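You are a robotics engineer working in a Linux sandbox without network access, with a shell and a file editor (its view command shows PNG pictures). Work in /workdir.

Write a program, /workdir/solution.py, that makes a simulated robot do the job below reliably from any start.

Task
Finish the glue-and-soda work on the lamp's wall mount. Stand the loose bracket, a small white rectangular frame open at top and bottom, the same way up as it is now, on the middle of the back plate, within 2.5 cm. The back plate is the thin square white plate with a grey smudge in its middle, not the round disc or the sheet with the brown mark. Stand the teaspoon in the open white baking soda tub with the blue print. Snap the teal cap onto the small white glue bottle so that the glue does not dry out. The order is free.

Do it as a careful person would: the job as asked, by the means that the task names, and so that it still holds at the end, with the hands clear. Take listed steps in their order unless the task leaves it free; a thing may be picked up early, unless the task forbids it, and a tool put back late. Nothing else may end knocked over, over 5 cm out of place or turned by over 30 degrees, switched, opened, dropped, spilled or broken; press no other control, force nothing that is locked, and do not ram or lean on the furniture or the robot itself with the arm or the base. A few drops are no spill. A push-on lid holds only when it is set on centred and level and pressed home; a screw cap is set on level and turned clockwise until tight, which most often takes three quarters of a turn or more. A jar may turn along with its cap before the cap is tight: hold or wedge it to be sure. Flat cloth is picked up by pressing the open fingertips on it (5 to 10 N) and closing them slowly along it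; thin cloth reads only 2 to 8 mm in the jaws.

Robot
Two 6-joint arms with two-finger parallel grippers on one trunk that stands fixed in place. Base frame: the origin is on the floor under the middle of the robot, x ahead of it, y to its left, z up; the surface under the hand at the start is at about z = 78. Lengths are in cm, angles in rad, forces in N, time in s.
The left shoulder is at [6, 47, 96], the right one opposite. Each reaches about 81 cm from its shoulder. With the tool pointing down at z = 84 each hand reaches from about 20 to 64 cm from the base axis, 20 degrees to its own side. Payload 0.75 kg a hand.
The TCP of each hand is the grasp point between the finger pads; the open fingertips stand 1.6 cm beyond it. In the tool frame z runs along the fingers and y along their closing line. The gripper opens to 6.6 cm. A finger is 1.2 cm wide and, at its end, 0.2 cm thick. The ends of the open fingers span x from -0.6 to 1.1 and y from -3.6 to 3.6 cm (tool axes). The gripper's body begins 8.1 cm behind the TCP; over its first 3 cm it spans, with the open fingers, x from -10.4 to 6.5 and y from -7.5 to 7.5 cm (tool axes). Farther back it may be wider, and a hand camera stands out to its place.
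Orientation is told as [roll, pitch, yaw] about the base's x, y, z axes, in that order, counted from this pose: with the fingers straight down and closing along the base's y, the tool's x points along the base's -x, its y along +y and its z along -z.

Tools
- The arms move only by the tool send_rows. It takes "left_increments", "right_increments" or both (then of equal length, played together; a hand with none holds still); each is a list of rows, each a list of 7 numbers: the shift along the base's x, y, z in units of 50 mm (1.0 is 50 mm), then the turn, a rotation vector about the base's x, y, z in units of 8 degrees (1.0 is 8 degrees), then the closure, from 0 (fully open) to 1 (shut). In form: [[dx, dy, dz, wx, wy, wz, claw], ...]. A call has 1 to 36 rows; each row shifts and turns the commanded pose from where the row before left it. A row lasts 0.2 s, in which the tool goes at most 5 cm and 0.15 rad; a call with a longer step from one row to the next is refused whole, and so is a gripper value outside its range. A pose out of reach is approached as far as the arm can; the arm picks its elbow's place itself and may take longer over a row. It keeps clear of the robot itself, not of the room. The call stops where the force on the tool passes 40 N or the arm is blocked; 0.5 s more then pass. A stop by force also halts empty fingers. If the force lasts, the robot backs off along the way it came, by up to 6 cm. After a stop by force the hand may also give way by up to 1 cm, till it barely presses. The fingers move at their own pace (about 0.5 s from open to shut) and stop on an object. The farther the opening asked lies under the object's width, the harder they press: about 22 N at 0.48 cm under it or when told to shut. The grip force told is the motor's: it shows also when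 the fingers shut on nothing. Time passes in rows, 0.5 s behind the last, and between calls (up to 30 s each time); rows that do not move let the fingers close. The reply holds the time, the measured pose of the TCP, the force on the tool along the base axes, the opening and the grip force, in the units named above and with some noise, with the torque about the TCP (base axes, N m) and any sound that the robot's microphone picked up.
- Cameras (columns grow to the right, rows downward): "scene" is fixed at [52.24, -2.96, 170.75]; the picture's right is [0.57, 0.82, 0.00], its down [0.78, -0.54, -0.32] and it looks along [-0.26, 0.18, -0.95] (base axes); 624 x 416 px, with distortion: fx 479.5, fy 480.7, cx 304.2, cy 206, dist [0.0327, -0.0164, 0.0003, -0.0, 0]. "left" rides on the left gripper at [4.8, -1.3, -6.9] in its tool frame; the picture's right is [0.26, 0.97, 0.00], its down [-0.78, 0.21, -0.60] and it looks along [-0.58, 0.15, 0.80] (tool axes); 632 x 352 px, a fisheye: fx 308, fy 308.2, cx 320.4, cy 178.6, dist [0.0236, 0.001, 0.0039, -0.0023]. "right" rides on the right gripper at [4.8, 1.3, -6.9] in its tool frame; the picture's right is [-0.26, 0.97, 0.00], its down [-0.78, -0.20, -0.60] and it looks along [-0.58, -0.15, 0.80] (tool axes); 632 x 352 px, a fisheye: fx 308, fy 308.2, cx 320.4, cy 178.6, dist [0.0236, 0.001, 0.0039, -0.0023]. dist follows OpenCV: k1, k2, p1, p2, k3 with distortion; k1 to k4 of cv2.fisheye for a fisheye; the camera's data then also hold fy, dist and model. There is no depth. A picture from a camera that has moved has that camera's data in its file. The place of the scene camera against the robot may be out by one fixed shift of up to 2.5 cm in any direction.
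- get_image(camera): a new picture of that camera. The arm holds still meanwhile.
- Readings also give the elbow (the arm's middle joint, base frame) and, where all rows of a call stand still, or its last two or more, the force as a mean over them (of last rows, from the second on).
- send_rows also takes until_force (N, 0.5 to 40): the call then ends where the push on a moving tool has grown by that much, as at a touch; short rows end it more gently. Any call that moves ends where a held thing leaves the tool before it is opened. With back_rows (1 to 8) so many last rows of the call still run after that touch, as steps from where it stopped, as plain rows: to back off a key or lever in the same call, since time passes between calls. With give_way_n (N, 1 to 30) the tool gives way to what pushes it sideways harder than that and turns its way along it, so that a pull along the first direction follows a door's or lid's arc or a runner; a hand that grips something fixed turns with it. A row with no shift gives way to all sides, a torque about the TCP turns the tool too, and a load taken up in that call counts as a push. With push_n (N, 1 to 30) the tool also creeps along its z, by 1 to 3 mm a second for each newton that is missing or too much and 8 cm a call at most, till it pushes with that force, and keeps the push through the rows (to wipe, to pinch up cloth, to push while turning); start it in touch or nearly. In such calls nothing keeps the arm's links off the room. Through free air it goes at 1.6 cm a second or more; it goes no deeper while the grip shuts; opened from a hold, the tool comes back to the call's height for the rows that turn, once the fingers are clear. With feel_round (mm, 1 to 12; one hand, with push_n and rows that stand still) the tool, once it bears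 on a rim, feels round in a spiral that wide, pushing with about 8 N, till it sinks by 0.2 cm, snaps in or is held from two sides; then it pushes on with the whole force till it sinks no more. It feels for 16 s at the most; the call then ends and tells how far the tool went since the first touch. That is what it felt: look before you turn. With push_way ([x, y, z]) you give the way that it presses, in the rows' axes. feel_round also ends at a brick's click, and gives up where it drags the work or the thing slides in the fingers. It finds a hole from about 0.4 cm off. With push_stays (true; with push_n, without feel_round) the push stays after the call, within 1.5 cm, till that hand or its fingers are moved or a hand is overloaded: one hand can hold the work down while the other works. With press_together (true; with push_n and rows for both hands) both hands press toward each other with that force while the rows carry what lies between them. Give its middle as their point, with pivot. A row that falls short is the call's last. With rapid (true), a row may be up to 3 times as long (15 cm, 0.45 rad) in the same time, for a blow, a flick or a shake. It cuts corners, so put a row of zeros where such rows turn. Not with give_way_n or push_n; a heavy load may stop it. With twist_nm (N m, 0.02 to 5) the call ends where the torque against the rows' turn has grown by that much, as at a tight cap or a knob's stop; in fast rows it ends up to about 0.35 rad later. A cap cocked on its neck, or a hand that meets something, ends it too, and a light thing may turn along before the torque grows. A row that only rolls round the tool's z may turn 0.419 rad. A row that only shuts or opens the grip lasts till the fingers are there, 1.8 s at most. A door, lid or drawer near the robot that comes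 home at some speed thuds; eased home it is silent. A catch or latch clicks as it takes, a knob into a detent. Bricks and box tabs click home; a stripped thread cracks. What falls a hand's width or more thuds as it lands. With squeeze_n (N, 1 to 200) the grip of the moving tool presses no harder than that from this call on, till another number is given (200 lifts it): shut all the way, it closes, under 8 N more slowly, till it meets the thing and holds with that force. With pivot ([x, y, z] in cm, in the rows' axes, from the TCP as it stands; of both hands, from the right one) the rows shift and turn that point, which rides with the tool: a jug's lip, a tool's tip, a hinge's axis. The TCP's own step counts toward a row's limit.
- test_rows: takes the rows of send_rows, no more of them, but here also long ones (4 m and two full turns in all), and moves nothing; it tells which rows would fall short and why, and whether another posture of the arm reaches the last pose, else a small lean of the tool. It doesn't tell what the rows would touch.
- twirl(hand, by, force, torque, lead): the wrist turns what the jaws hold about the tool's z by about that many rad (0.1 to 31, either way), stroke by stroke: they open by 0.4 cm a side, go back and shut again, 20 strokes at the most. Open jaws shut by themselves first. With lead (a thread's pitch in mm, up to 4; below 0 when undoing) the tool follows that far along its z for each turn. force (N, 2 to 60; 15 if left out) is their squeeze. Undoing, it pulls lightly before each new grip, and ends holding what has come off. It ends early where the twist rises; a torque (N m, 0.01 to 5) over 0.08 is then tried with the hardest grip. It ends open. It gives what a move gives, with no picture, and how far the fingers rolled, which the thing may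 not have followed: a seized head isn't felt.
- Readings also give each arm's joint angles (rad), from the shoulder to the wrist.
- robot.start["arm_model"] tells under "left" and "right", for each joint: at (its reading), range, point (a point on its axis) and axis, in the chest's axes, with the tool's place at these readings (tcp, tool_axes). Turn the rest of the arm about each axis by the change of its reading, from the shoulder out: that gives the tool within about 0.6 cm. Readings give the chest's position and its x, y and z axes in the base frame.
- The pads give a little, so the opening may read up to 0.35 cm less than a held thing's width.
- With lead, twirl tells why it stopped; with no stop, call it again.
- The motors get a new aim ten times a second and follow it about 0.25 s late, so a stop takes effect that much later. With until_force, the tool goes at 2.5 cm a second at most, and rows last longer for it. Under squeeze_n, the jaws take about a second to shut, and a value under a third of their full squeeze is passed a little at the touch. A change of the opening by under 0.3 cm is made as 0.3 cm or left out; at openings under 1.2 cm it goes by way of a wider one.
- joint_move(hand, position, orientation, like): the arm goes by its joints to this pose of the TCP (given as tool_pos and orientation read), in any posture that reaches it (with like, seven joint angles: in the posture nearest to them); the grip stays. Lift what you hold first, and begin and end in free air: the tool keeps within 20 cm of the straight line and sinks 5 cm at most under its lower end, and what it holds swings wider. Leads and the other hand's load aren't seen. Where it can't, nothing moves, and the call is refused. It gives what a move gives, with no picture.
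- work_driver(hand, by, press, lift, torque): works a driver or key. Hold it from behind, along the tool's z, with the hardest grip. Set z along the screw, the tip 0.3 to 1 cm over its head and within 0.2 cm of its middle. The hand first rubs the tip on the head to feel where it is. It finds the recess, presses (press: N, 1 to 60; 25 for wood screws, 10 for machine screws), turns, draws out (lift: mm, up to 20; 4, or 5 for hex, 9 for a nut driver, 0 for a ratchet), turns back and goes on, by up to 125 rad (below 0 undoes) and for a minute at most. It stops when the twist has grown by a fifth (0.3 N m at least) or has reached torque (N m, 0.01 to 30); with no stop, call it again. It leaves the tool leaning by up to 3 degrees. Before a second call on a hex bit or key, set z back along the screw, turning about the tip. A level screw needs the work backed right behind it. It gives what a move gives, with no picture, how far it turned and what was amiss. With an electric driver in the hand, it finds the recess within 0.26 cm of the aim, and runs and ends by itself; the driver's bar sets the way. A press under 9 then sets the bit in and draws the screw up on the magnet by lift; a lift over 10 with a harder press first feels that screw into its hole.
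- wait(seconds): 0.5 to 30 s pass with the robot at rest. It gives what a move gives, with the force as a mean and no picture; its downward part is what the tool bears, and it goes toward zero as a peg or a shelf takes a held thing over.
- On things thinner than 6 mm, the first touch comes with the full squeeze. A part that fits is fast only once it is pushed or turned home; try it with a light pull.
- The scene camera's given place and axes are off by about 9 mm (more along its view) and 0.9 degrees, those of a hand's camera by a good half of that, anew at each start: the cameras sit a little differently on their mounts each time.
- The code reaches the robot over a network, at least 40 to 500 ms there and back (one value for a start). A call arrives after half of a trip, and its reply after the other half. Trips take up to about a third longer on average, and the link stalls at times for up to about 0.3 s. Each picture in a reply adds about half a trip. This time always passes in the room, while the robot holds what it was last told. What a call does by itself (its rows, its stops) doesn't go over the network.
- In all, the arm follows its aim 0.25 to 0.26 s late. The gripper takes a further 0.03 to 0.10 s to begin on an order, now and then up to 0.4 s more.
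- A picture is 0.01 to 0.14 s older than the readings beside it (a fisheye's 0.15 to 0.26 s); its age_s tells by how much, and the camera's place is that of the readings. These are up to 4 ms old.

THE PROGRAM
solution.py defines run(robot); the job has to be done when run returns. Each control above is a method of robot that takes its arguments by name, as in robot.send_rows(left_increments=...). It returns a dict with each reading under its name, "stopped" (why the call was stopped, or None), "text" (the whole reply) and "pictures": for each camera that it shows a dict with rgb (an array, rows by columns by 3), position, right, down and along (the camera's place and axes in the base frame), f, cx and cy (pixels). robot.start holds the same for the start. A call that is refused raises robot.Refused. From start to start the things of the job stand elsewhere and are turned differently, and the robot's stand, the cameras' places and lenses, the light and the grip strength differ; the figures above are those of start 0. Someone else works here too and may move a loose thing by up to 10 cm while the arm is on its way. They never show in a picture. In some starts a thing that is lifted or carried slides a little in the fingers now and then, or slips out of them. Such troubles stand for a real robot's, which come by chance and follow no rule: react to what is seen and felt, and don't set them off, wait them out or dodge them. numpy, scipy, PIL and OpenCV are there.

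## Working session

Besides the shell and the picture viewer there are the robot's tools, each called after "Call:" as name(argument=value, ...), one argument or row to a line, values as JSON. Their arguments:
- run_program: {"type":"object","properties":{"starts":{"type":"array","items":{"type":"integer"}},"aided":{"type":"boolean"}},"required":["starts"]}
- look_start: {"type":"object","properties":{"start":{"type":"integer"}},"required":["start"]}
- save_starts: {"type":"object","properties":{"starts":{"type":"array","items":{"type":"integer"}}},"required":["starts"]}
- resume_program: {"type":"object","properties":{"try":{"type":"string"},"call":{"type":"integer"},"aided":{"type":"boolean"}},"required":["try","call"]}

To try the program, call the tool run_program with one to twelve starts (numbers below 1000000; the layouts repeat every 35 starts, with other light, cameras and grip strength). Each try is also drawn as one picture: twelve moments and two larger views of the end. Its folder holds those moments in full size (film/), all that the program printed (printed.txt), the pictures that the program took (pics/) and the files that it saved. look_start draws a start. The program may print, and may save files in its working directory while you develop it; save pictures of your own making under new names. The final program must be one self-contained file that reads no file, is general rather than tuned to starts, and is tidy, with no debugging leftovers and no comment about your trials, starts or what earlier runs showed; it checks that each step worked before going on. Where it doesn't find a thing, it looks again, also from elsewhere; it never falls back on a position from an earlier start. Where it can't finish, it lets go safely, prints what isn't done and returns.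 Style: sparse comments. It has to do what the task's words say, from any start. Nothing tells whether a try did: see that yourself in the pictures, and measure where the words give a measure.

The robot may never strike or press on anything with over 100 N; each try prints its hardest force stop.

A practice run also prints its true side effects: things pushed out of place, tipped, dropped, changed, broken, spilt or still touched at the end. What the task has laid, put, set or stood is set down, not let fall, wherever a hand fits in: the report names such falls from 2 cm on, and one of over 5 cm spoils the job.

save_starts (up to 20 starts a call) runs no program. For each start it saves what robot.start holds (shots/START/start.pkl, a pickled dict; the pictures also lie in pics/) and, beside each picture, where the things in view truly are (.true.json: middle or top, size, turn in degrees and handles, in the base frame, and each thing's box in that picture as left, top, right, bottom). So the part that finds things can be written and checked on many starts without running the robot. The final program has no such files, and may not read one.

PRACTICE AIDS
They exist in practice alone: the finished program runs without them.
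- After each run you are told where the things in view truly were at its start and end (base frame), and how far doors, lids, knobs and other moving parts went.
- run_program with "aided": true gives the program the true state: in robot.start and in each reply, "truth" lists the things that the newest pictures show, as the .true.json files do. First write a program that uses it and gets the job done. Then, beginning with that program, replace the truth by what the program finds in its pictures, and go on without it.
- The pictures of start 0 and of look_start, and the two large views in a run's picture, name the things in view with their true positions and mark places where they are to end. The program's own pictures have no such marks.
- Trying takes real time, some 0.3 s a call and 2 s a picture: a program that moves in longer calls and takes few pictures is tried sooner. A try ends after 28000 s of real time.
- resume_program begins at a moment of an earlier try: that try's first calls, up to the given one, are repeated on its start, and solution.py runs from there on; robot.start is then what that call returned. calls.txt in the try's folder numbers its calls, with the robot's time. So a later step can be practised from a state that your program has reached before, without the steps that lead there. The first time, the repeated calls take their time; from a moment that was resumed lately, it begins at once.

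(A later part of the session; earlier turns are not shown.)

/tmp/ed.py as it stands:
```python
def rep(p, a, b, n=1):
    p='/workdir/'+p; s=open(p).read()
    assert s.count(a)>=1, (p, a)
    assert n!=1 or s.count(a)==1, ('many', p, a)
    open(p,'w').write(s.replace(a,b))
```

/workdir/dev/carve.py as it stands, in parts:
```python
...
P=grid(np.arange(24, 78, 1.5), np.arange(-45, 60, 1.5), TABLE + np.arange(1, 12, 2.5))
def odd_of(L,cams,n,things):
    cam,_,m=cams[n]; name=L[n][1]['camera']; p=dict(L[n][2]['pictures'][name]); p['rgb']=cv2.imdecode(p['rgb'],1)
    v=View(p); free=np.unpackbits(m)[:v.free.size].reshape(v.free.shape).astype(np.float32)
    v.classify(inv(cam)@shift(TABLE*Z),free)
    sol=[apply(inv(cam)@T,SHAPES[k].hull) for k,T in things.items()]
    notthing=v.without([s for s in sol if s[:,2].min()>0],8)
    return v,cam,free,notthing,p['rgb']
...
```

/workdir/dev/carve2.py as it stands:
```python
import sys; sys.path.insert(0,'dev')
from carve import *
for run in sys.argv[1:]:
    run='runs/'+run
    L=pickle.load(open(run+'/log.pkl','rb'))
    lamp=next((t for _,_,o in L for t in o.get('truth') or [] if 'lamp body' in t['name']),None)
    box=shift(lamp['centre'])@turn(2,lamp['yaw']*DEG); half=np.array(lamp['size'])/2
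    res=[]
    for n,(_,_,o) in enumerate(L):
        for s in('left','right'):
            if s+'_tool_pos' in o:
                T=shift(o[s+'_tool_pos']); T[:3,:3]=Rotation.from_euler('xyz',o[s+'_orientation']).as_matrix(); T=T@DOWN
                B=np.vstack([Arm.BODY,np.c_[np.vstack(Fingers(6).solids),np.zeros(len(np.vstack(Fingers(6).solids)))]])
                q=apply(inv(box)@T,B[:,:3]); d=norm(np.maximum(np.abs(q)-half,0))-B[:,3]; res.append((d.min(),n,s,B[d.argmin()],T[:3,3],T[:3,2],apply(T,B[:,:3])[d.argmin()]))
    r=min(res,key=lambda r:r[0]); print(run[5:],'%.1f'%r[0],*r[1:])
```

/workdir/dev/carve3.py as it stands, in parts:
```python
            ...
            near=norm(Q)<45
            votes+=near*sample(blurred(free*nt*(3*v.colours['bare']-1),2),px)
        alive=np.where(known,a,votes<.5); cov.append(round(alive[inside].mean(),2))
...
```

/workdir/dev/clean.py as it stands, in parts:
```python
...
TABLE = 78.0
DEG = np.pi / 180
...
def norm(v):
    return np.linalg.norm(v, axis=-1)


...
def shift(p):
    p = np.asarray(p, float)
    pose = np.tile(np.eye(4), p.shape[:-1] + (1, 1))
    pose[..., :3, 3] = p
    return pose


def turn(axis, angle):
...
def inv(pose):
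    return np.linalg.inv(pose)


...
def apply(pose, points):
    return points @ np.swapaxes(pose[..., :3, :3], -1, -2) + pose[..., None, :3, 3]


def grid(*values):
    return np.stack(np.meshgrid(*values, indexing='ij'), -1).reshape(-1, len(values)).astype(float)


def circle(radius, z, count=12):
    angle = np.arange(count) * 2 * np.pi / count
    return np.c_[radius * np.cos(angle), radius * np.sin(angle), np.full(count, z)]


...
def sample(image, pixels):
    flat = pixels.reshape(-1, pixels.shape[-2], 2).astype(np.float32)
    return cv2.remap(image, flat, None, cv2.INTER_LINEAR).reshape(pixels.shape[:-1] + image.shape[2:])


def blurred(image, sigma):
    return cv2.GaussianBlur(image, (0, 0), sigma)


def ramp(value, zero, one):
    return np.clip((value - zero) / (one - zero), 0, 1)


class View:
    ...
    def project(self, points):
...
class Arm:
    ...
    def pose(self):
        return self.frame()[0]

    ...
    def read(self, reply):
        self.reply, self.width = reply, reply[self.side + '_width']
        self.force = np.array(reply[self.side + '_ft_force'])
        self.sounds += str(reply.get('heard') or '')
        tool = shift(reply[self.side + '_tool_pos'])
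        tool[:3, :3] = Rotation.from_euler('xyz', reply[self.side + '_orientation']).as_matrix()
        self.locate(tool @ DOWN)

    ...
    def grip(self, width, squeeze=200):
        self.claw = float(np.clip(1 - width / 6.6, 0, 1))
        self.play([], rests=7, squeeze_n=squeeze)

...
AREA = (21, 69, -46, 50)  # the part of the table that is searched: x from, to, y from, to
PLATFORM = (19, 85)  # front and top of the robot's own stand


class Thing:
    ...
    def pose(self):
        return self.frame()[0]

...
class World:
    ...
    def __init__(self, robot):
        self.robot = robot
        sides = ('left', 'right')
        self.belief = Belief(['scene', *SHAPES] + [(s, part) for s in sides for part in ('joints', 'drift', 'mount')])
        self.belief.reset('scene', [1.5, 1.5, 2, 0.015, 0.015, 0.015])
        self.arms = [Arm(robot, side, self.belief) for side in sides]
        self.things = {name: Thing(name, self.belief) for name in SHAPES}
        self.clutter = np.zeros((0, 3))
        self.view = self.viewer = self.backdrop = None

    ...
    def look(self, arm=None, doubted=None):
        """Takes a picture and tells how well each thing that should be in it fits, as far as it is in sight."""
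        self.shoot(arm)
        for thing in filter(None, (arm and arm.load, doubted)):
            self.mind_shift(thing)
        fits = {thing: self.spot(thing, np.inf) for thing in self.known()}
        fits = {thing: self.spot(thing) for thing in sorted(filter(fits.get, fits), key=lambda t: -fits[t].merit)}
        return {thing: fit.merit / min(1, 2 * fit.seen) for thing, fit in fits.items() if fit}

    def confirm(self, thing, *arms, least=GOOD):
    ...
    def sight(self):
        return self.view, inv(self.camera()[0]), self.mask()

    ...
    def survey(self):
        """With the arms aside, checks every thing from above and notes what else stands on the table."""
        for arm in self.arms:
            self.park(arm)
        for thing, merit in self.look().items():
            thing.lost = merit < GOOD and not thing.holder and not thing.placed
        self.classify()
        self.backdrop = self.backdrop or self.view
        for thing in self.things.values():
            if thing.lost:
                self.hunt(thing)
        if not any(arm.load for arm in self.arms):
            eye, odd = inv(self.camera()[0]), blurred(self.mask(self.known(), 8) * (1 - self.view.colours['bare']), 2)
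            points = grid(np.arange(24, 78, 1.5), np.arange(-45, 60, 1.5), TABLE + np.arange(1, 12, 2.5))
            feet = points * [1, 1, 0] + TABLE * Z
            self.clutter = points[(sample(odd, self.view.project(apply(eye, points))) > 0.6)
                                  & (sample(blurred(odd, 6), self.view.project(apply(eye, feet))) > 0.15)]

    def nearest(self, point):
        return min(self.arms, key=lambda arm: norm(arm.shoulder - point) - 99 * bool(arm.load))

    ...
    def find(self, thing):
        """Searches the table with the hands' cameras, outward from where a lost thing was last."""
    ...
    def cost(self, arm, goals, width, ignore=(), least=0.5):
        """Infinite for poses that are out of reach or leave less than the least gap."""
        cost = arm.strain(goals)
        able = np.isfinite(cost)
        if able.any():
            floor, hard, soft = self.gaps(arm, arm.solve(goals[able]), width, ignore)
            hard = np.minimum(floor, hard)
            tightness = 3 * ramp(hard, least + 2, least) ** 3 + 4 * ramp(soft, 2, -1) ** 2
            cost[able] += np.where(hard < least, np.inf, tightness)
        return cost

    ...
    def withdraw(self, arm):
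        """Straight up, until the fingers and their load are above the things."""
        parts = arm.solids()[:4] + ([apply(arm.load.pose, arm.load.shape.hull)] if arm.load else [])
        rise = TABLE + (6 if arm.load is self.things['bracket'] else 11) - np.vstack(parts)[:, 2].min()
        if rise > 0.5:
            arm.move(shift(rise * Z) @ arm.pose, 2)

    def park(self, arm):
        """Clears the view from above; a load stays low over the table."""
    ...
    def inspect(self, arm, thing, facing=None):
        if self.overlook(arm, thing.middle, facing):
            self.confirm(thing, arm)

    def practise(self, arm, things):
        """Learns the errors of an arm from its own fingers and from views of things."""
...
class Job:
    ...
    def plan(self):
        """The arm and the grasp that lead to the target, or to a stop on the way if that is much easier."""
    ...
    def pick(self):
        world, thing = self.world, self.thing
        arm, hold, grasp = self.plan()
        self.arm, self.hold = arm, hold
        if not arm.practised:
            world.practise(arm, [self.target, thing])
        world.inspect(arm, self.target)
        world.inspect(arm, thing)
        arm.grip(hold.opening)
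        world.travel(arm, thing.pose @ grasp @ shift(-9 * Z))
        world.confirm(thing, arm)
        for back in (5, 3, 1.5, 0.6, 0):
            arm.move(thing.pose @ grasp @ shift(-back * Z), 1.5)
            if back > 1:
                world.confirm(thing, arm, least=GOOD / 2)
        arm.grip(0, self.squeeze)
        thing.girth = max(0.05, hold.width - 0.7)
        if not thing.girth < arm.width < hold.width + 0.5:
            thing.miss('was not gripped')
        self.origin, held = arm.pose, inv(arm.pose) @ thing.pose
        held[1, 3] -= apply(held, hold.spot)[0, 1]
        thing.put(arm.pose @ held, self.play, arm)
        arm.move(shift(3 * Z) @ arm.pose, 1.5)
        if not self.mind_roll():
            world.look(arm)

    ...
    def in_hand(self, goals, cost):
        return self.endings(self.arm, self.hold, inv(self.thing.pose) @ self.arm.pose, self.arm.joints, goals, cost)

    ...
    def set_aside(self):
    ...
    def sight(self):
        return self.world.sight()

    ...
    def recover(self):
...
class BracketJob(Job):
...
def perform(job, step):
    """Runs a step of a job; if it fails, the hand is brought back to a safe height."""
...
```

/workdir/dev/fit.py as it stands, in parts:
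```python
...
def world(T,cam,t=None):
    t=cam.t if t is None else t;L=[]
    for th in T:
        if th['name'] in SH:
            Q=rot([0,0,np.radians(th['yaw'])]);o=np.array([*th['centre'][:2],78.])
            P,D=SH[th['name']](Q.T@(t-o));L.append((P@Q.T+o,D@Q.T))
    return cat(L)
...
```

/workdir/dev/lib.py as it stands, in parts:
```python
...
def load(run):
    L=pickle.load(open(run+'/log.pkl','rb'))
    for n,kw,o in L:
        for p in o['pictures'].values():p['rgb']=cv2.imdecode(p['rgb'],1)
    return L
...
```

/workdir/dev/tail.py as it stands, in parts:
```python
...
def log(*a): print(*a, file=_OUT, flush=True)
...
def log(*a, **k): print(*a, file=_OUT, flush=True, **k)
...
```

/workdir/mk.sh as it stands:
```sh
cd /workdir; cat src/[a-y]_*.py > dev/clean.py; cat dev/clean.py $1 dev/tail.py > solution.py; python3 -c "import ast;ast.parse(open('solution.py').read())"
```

View /tmp/v.png

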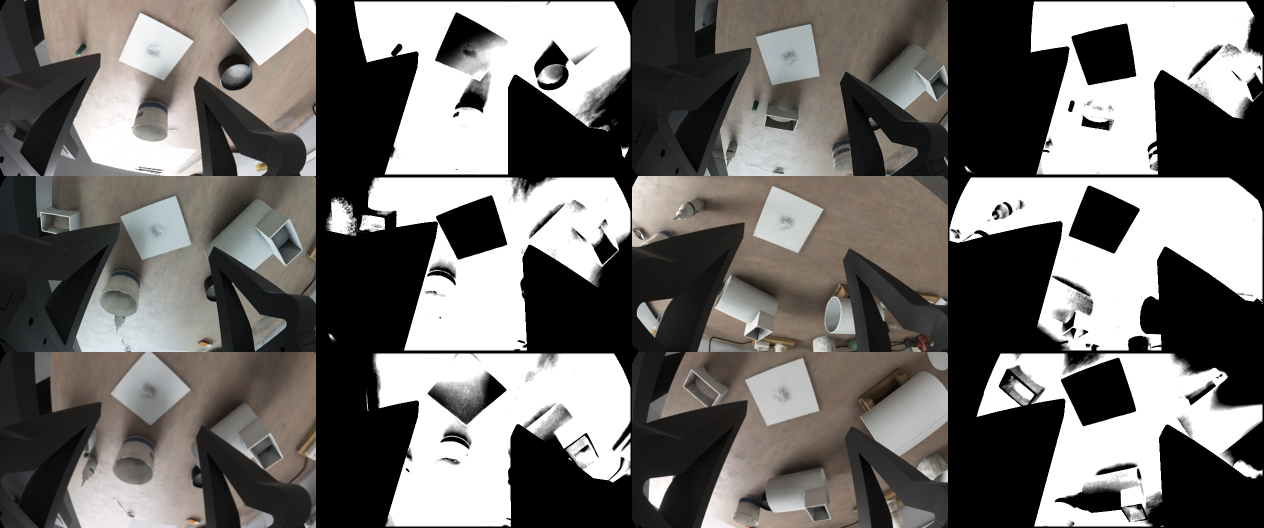

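```bash
cd /workdir; python3 - <<'E'
s=open('dev/carve3.py').read()
s=s.replace("""            votes+=near*sample(blurred(free*nt*(3*v.colours['bare']-1),2),px)""","""            tp=v.project(apply(eye,P[::5]*[1,1,0]+TABLE*Z)); tp=tp[sample(free,tp)>.5]
            warm=v.tones[...,1]; sure=ramp(warm-np.percentile(sample(warm,tp),70),-.3,-.15)
            votes+=sample(blurred((free*nt*(2*sure-.5)).astype(np.float32),2),px)""")
open('dev/carve3.py','w').write(s)
E
python3 dev/carve3.py 029_start195 021_start152 022_start181 024_start203 024_start200 021_start155 028_start214 022_start189
```

```text
029_start195 1.0 1.0 1.0 1.0 1.0 1.0 1.0
021_start152 1.0 1.0 1.0 1.0 1.0 1.0 1.0
022_start181 1.0 0.85 0.91 0.99 1.0 1.0 1.0
024_start203 1.0 0.94 0.97 0.97 1.0 1.0 0.94
024_start200 0.96 0.96 0.96 0.96 0.96 0.96 0.96
021_start155 1.0 0.97 1.0 1.0 1.0 1.0 1.0
028_start214 0.98 0.66 0.76 0.98 0.98 0.98 0.98
022_start189 0.85 0.73 0.73 0.73 0.81 0.81 0.82
```

View /tmp/v.png

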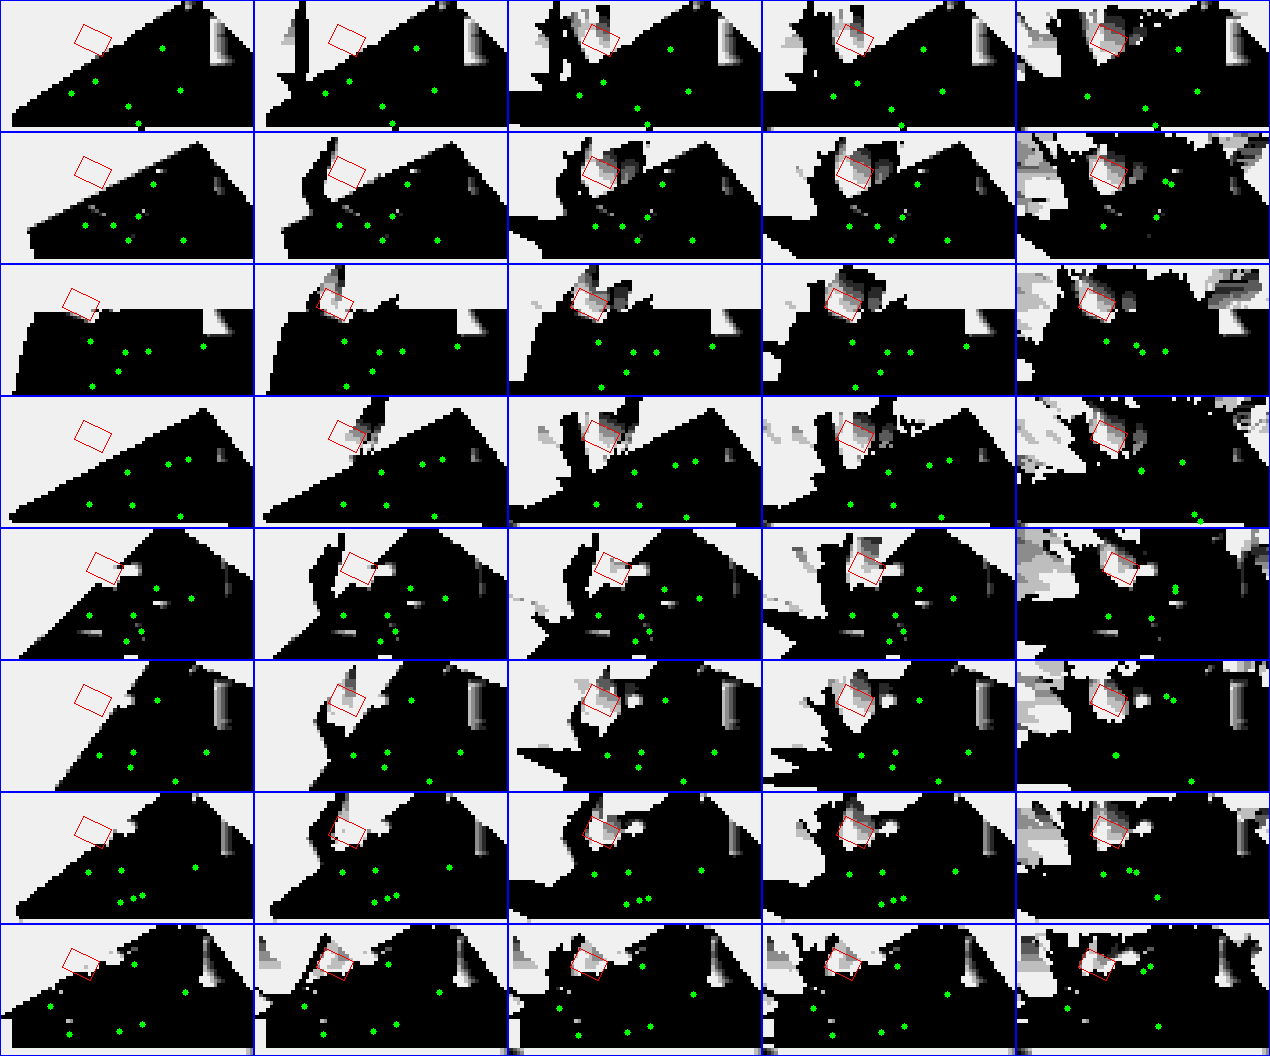

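```bash
cd /workdir; cp -r src src_bak_029; python3 - <<'E'
import sys; sys.path.insert(0,'/tmp')
from ed import rep
p='src/e_world.py'
rep(p,"""PLATFORM = (19, 85)  # front and top of the robot's own stand
""","""PLATFORM = (19, 85)  # front and top of the robot's own stand
SPACE = grid(np.arange(28, 78, 1.5), np.arange(-45, 60, 1.5), TABLE + np.arange(1, 12, 2.5))  # where clutter may be
""")
rep(p,"""        self.clutter = np.zeros((0, 3))
""","""        self.clutter, self.votes = SPACE, np.zeros((2, len(SPACE)))
""")
rep(p,"""        return {thing: fit.merit / min(1, 2 * fit.seen) for thing, fit in fits.items() if fit}
""","""        if arm and self.view.pose[2, 3] > TABLE + 22:
            self.chart()
        return {thing: fit.merit / min(1, 2 * fit.seen) for thing, fit in fits.items() if fit}

    def chart(self):
        \"\"\"Space counts as clutter until pictures show the table or a known thing through it.\"\"\"
        view, eye, free = self.sight()
        points, feet = apply(eye, SPACE), apply(eye, SPACE * [1, 1, 0] + TABLE * Z)
        pixels, feet, other = view.project(points), view.project(feet), self.mask(self.known(), 8)
        if self.viewer:
            warm, ahead = view.tones[..., 1], points[:, 2] > 0
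            usual = np.percentile(np.r_[0, sample(warm, feet)[ahead * sample(other, feet) > 0.5]], 70)
            self.votes[1] += ahead * sample(blurred(1.5 * free - 2 * other * ramp(usual - warm, 0.15, 0.3), 2), pixels)
        else:
            odd = blurred(other * (1 - view.colours['bare']), 2)
            filled = (sample(odd, pixels) > 0.6) & (sample(blurred(odd, 6), feet) > 0.15)
            self.votes[0] = sample(free, pixels) * np.where(filled, -2, 99)
        self.clutter = SPACE[self.votes.sum(0) < 0.5]
""")
s=open('/workdir/'+p).read()
a=s.index("            eye, odd = inv(self.camera()[0]), blurred"); b=s.index("    def nearest")
s=s[:a]+"            self.chart()\n\n"+s[b:]
open('/workdir/'+p,'w').write(s)
rep(p,"4 * ramp(soft, 2, -1) ** 2","6 * ramp(soft, 2.3, -0.2) ** 2")
p='src/f_jobs.py'
rep(p,"""        world, thing = self.world, self.thing
        arm, hold, grasp = self.plan()
        self.arm, self.hold = arm, hold
        if not arm.practised:
            world.practise(arm, [self.target, thing])
        world.inspect(arm, self.target)
        world.inspect(arm, thing)
        arm.grip(hold.opening)
""","""        world, thing, looked = self.world, self.thing, []
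        while True:
            arm, hold, grasp = self.plan()
            self.arm, self.hold = arm, hold
            if arm in looked:
                break
            if not arm.practised:
                world.practise(arm, [self.target, thing])
            world.inspect(arm, self.target)
            world.inspect(arm, thing)
            looked.append(arm)
        world.park(world.other(arm))
        arm.grip(hold.opening)
""")
E
sh mk.sh; awk 'length>120' dev/clean.py
cat > dev/carve5.py <<'E'
import sys; sys.path.insert(0,'dev')
from carve import *
P=SPACE; tiles=[]; show=len(sys.argv)<12
class W(World):
    def __init__(s): s.votes=np.zeros((2,len(P)))
    def known(s): return [1]
    def camera(s): return s.cam,None
    def mask(s,things=(),m=3): return s.free*s.nt if things else s.free
for run in sorted(sum([glob.glob(f'runs/{a}*') for a in sys.argv[1:]],[])):
    L=pickle.load(open(run+'/log.pkl','rb')); cams=pickle.load(open(run+'/cams.pkl','rb'))
    ns=[n for n in cams if cams[n]]
    lamp=next((t for _,_,o in L for t in o.get('truth') or [] if 'lamp body' in t['name']),None)
    box=shift(lamp['centre'])@turn(2,lamp['yaw']*DEG); half=np.array(lamp['size'])/2
    q=apply(inv(box),P); inside=(np.abs(q[:,0])<half[0])&(np.hypot(q[:,1],P[:,2]-82.45)<4.4)
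    w=W(); row=[]; cov=[]; ghost=[]
    use=[ns[0]]+[n for n in ns if L[n][1]['camera']!='scene' and cams[n][0][2,3]>100]
    for i,n in enumerate(use):
        th=cams[ns[1] if i==0 else n][1]
        w.view,w.cam,w.free,w.nt,rgb=odd_of(L,cams,n,th); w.viewer=i; w.chart()
        cov.append(round(np.percentile(cKDTree(w.clutter).query(P[inside])[0],98),1))
        far=w.clutter[norm((w.clutter-lamp['centre'])[:,:2])>10]
        ghost.append(round(min(norm((far-T[:3,3])[:,:2]).min() for T in th.values())))
        if i in(0,1,2,4,len(use)-1):
            H=((w.votes.sum(0)<.5)*(P[:,2]-TABLE+1)).reshape(-1,70,5).max(2)
            im=cv2.resize(np.dstack([H*20]*3).astype(np.uint8)[::-1,::-1],None,fx=3.6,fy=3.6,interpolation=0)
            px=lambda p:(int((59.25-p[1])/1.5*3.6),int((78.25-p[0])/1.5*3.6))
            cv2.polylines(im,[np.array([px(p) for p in apply(box,grid([-1,1],[-1,1],[0])[[0,1,3,2]]*half)])],True,(0,0,255))
            for k,T in th.items(): cv2.circle(im,px(T[:3,3]),3,(0,255,0),-1)
            row.append(cv2.copyMakeBorder(im,1,1,1,1,0,value=(255,0,0)))
    print(run[5:],'miss',cov[0],cov[4],max(cov),'ghost',ghost[0],ghost[4],ghost[-1]); tiles.append(np.hstack(row))
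cv2.imwrite('/tmp/v.png',np.vstack(tiles[:9]))
E
python3 dev/carve5.py 021 022 024 028 029
```

```text
021_start140 miss 1.5 1.5 1.5 ghost 12 13 10
021_start142 miss 1.5 1.5 1.5 ghost 9 9 15
021_start143 miss 1.5 1.5 1.5 ghost 11 11 12
021_start145 miss 1.5 1.5 1.5 ghost 8 8 8
021_start147 miss 1.5 1.5 1.5 ghost 3 4 14
021_start148 miss 1.5 1.5 1.5 ghost 6 7 7
021_start150 miss 1.6 1.6 1.6 ghost 8 8 14
021_start152 miss 0.0 0.1 1.5 ghost 3 3 11
021_start153 miss 0.0 0.0 0.0 ghost 10 10 8
021_start155 miss 0.0 0.0 0.0 ghost 7 10 9
021_start156 miss 3.0 3.0 3.0 ghost 20 20 20
021_start157 miss 1.5 1.5 1.5 ghost 13 13 14
022_start176 miss 2.1 2.1 2.1 ghost 12 12 13
022_start179 miss 1.5 1.5 1.5 ghost 8 9 13
022_start181 miss 0.0 0.1 1.5 ghost 6 6 14
022_start184 miss 1.5 1.5 1.5 ghost 11 12 16
022_start186 miss 1.5 1.5 1.5 ghost 13 13 14
022_start189 miss 2.1 2.1 2.2 ghost 5 7 6
022_start193 miss 1.5 1.5 1.5 ghost 9 8 15
022_start194 miss 1.5 1.5 1.5 ghost 12 12 12
022_start195 miss 0.0 1.5 1.5 ghost 8 10 13
022_start196 miss 0.0 0.0 0.0 ghost 7 8 13
022_start197 miss 2.1 2.1 2.1 ghost 12 12 10
022_start198 miss 1.5 1.5 1.5 ghost 14 14 15
024_start199 miss 1.5 1.5 1.5 ghost 15 16 15
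024_start200 miss 1.5 1.5 1.5 ghost 3 6 11
024_start201 miss 1.5 1.5 1.5 ghost 12 12 19
024_start202 miss 1.5 1.5 1.5 ghost 5 5 6
024_start203 miss 0.0 1.5 1.5 ghost 9 11 9
024_start204 miss 1.5 1.5 1.5 ghost 8 8 6
024_start205 miss 1.5 1.5 1.5 ghost 5 7 16
024_start206 miss 1.5 1.5 1.5 ghost 4 4 4
024_start207 miss 1.5 1.5 1.5 ghost 6 6 11
024_start208 miss 1.5 1.5 1.5 ghost 12 12 9
024_start209 miss 1.5 1.5 1.5 ghost 7 7 7
028_start210 miss 1.5 1.5 2.2 ghost 6 7 12
028_start214 miss 0.0 1.5 2.1 ghost 8 12 15
028_start221 miss 1.5 1.5 1.5 ghost 14 14 15
028_start228 miss 0.0 0.1 1.5 ghost 10 9 14
028_start235 miss 0.1 1.5 1.5 ghost 12 11 10
028_start238 miss 1.5 1.5 1.5 ghost 12 12 14
028_start242 miss 1.5 1.5 1.5 ghost 4 5 12
029_start140 miss 1.5 1.5 1.5 ghost 13 13 13
029_start184 miss 1.5 1.5 1.5 ghost 11 12 11
029_start195 miss 0.0 1.5 1.5 ghost 8 9 13
```

```bash
cd /workdir; cat > dev/x_near.py <<'E'

def run(robot):
    world = World(robot); job = BracketJob(world)
    job.holds = BracketJob.holds[6:]
    for i in range(4):
        if not job.thing.holder:
            try: world.survey(); world.find(job.target); world.find(job.thing); job.pick()
            except Setback: job.recover()
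    lamp = next(t for _, _, o in _LOG for t in o.get('truth') or [] if 'lamp body' in t['name'])
    plate = next(t for _, _, o in _LOG for t in o.get('truth') or [] if 'back plate' in t['name'])
    off = job.target.pose[:3, 3] - plate['centre']
    G = shift([lamp['centre'][0] - 9.5 + off[0], lamp['centre'][1] - 4.5 + off[1], TABLE]) @ turn(2, np.array([90, -90]) * DEG)
    G = G[job.in_hand(G, np.zeros(2)).argmin()]
    job.resting_place = lambda: G
    job.set_aside(); world.withdraw(job.arm)
    log('PUT NEAR')
    job2 = BracketJob(world); job2.thing.lost = True; job2.thing.handled = False
    for i in range(5):
        if not job2.thing.placed: perform(job2, job2.attempt)
    perform(job2, world.survey); print('placed', job2.thing.placed)
E
sh mk.sh dev/x_near.py
```

```text
(no output)
```

Call:
run_program(
  starts=[195,152,214],
  aided=true,
)

```text
start 195: the program ran to its end; ended at 182 s after 94 calls; force stops 0; side effects: none; picture: runs/030_start195/film.png
truly, at the start (base frame, cm): bracket box middle [43.8, 18.7, 80.0], turned -90.0 degrees; back plate middle [38.4, 28.8, 78.1], turned -149.0 degrees; teaspoon middle [39.8, -16.6, 78.7], turned 1.0 degrees; soda tub middle [57.4, -9.0, 81.5], turned 142.0 degrees; instant glue bottle middle [26.1, 0.9, 82.3], turned -50.0 degrees; glue cap middle [33.0, 5.0, 79.4], turned -90.0 degrees; pipe lamp body middle [60.8, 21.0, 83.6], turned -114.0 degrees
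truly, at the end (base frame, cm): bracket box middle [38.4, 28.6, 80.2], turned 16.0 degrees; back plate middle [38.4, 28.8, 78.1], turned -149.0 degrees; teaspoon middle [39.8, -16.6, 78.7], turned 1.0 degrees; soda tub middle [57.4, -9.0, 81.5], turned 142.0 degrees; instant glue bottle middle [26.1, 0.9, 82.3], turned -50.0 degrees; marked pipe middle [57.0, 48.0, 84.8], turned -90.0 degrees; pipe cradle middle [57.0, 48.0, 79.8], turned -90.0 degrees; top disc middle [55.0, 65.0, 78.1], turned -90.0 degrees; pencil middle [58.7, -63.5, 78.4], turned 4.0 degrees; drawing compass middle [58.2, -68.5, 78.6], turned 0.0 degrees; paper sheet middle [60.5, -45.0, 78.0], its own corners [[49.7, -30.3, 78.0], [50.3, -60.0, 78.0], [71.3, -59.7, 78.0], [70.7, -30.0, 78.0]], 100% lying open; compass leg middle [59.6, -70.9, 78.6], turned to 12.0 degrees (shut 0.0, open 75.0)
truly, parts that move: compass leg turns from 0 (shut) to 75 (open) degrees: 12 at the start, 12 to 12 on the way, 12 at the end; test lamp switch turns from -12 (shut) to 12 (open) degrees: -12 at the start, -12 to -12 on the way, -12 at the end
stand the bracket on the back plate: the bracket is not where it was expected
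placed True

start 152: the program ran to its end; ended at 128 s after 81 calls; force stops 0; side effects: none; picture: runs/030_start152/film.png
truly, at the start (base frame, cm): bracket box middle [39.1, 11.1, 80.0], turned -90.0 degrees; back plate middle [39.1, 22.6, 78.1], turned 58.0 degrees; teaspoon middle [32.8, -18.1, 78.7], turned -30.0 degrees; soda tub middle [56.2, -5.7, 81.5], turned 67.0 degrees; instant glue bottle middle [42.6, 0.6, 82.3], turned -139.0 degrees; glue cap middle [33.0, 5.0, 79.4], turned -90.0 degrees; pipe lamp body middle [60.8, 21.0, 83.6], turned -114.0 degrees; small powder cup middle [62.3, 7.8, 79.6], turned -90.0 degrees; marked pipe middle [57.0, 48.0, 84.8], turned -90.0 degrees
truly, at the end (base frame, cm): bracket box middle [39.0, 22.5, 80.2], turned -1.0 degrees; back plate middle [39.1, 22.6, 78.1], turned 59.0 degrees; teaspoon middle [32.8, -18.1, 78.7], turned -30.0 degrees; soda tub middle [56.2, -5.7, 81.5], turned 67.0 degrees; instant glue bottle middle [42.6, 0.6, 82.3], turned -139.0 degrees; marked pipe middle [57.0, 48.0, 84.8], turned -90.0 degrees; pipe cradle middle [57.0, 48.0, 79.8], turned -90.0 degrees; top disc middle [55.0, 65.0, 78.1], turned -90.0 degrees; pencil middle [58.7, -63.5, 78.4], turned 4.0 degrees; drawing compass middle [58.2, -68.5, 78.6], turned 0.0 degrees; paper sheet middle [60.5, -45.0, 78.0], its own corners [[49.7, -30.3, 78.0], [50.3, -60.0, 78.0], [71.3, -59.7, 78.0], [70.7, -30.0, 78.0]], 100% lying open; compass leg middle [59.6, -70.9, 78.6], turned to 12.0 degrees (shut 0.0, open 75.0)
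truly, parts that move: compass leg turns from 0 (shut) to 75 (open) degrees: 12 at the start, 12 to 12 on the way, 12 at the end; test lamp switch turns from -12 (shut) to 12 (open) degrees: -12 at the start, -12 to -12 on the way, -12 at the end
placed True

start 214: the program ran to its end; ended at 129 s after 81 calls; force stops 0; side effects: none; picture: runs/030_start214/film.png
truly, at the start (base frame, cm): bracket box middle [31.3, 10.2, 80.0], turned -90.0 degrees; back plate middle [43.8, 23.7, 78.1], turned -26.0 degrees; teaspoon middle [45.7, -20.8, 78.7], turned -50.0 degrees; soda tub middle [44.9, 9.6, 81.5], turned 95.0 degrees; instant glue bottle middle [34.2, 1.1, 82.3], turned 20.0 degrees; glue cap middle [33.0, 5.0, 79.4], turned -90.0 degrees; pipe lamp body middle [60.8, 21.0, 83.6], turned -114.0 degrees; marked pipe middle [57.0, 48.0, 84.8], turned -90.0 degrees; small powder cup middle [62.3, 7.8, 79.6], turned -90.0 degrees; pipe cradle middle [57.0, 48.0, 79.8], turned -90.0 degrees
truly, at the end (base frame, cm): bracket box middle [43.8, 23.8, 80.2], turned 19.0 degrees; back plate middle [43.8, 23.7, 78.1], turned -26.0 degrees; teaspoon middle [45.7, -20.8, 78.7], turned -50.0 degrees; soda tub middle [44.9, 9.6, 81.5], turned 95.0 degrees; instant glue bottle middle [34.2, 1.1, 82.3], turned 20.0 degrees; marked pipe middle [57.0, 48.0, 84.8], turned -90.0 degrees; pipe cradle middle [57.0, 48.0, 79.8], turned -90.0 degrees; top disc middle [55.0, 65.0, 78.1], turned -90.0 degrees; pencil middle [58.7, -63.5, 78.4], turned 4.0 degrees; drawing compass middle [58.2, -68.5, 78.6], turned 0.0 degrees; paper sheet middle [60.5, -45.0, 78.0], its own corners [[49.7, -30.3, 78.0], [50.3, -60.0, 78.0], [71.3, -59.7,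 78.0], [70.7, -30.0, 78.0]], 100% lying open; compass leg middle [59.6, -70.9, 78.6], turned to 12.0 degrees (shut 0.0, open 75.0)
truly, parts that move: compass leg turns from 0 (shut) to 75 (open) degrees: 12 at the start, 12 to 12 on the way, 12 at the end
placed True
```

```bash
cd /workdir; for s in 195 152 214; do grep -E "PLAN|PUT NEAR|HUNT bracket|SETB|RELAY|cpu" runs/030_start$s/out.txt | cut -c1-120; echo; done; python3 dev/carve2.py 030_start195 030_start152 030_start214
```

```text
HUNT bracket [44.39 20.08 78.  ] [43.8, 18.7, 80.0]
PLAN bracket left hold 0 [-0.67  0.71  1.47  0.    0.96  0.91] tool z [ 0.  0. -1.] x [0. 1. 0.]
PLAN bracket left hold 0 [-0.69  0.68  1.52 -0.    0.94  0.87] tool z [ 0.  0. -1.] x [-0.01  1.    0.  ]
PUT NEAR
HUNT bracket [50.66 17.83 78.  ] [51.5, 16.6, 80.0]
PLAN bracket left hold 6 [-0.69  0.93  1.08  0.22  0.95 -0.87] tool z [ 0.26  0.02 -0.97] x [-0.96 -0.06 -0.26]
PLAN bracket left hold 6 [-0.69  0.94  1.08  0.22  0.95 -0.88] tool z [ 0.26  0.02 -0.97] x [-0.96 -0.07 -0.26]
SETBACK #51 the bracket is not where it was expected
HUNT bracket False [49.9, 22.7, 80.0]
HUNT bracket [48.89 23.86 78.  ] [49.9, 22.7, 80.0]
PLAN bracket left hold 6 [-0.57  0.62  1.75  0.76  0.46 -1.29] tool z [ 0.5   0.05 -0.87] x [-0.86 -0.08 -0.5 ]
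PLAN bracket left hold 7 [-0.69  0.73  1.55  0.69  0.59 -1.31] tool z [ 0.5   0.04 -0.87] x [-0.86 -0.08 -0.5 ]
cpu 28 calls 94

HUNT bracket [41.34 10.9  78.  ] [39.1, 11.1, 80.0]
PLAN bracket left hold 1 [-0.85  0.82  1.26  0.    1.06  0.71] tool z [ 0.  0. -1.] x [-0.01  1.    0.  ]
PLAN bracket left hold 1 [-0.89  0.75  1.4   0.    0.99  0.67] tool z [ 0.  0. -1.] x [-0.01  1.    0.  ]
PUT NEAR
HUNT bracket False [51.2, 16.6, 80.0]
HUNT bracket [50.63 17.22 78.  ] [51.2, 16.6, 80.0]
PLAN bracket left hold 6 [-0.84  0.86  1.44  1.16  0.65 -1.8 ] tool z [ 0.71  0.05 -0.71] x [-0.71 -0.05 -0.71]
PLAN bracket left hold 6 [-0.77  0.87  1.28  0.6   0.72 -1.24] tool z [ 0.5   0.03 -0.87] x [-0.86 -0.06 -0.5 ]
cpu 24 calls 81

HUNT bracket [32.25  8.26 78.  ] [31.3, 10.2, 80.0]
PLAN bracket left hold 1 [-1.04  0.73  1.43  0.    0.98  0.52] tool z [ 0.  0. -1.] x [-0.01  1.    0.  ]
PLAN bracket left hold 1 [-1.06  0.66  1.55  0.    0.93  0.53] tool z [ 0.  0. -1.] x [0.01 1.   0.  ]
PUT NEAR
HUNT bracket [50.58 15.9  78.  ] [51.4, 16.8, 80.0]
PLAN bracket left hold 7 [-0.68  0.75  1.5   0.63  0.55 -1.15] tool z [ 0.5  -0.   -0.87] x [-0.87  0.01 -0.5 ]
PLAN bracket left hold 7 [-0.68  0.75  1.5   0.63  0.56 -1.15] tool z [ 0.5  -0.   -0.87] x [-0.87  0.01 -0.5 ]
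cpu 25 calls 81

030_start195 0.7 37 left [-2.7  3.  -6.   0. ] [51.6 12.4 83.5] [ 0.  -0.1 -1. ] [54.  16.2 89.1]
030_start152 0.9 37 left [-2.7  6.2 -6.   0. ] [51.2 12.9 82.4] [ 0. -0. -1.] [54.1 19.2 88.2]
030_start214 0.4 34 left [-2.7  6.2 -6.   0. ] [51.8 12.8 82.9] [ 0.  0. -1.] [54.5 18.8 89.1]
```

```bash
cd /workdir; sh mk.sh; cat dev/rep.py
```

```text
import sys,glob,re
# short report of a batch: rep.py 008 [pattern]
pat=sys.argv[2] if len(sys.argv)>2 else 'SETBACK|ROLLED|TRUE MOVE|SLIDE|NUDGE|PRESSED|SEEK (spoon|.*False)|RELAY|Traceback|Error|^cpu|stopped|reach'
for d in sorted(glob.glob(f'/workdir/runs/{sys.argv[1]}*'),key=lambda d:int(d.split('start')[-1].split('_')[0])):
    print('==',d.split('/')[-1]);n=''
    for l in open(d+'/out.txt'):
        m=re.match(r'#\d+',l)
        if m:n=m.group()
        if re.search(pat,l):print('' if m else n,re.sub(r'\s+',' ',l.strip())[:190])
```

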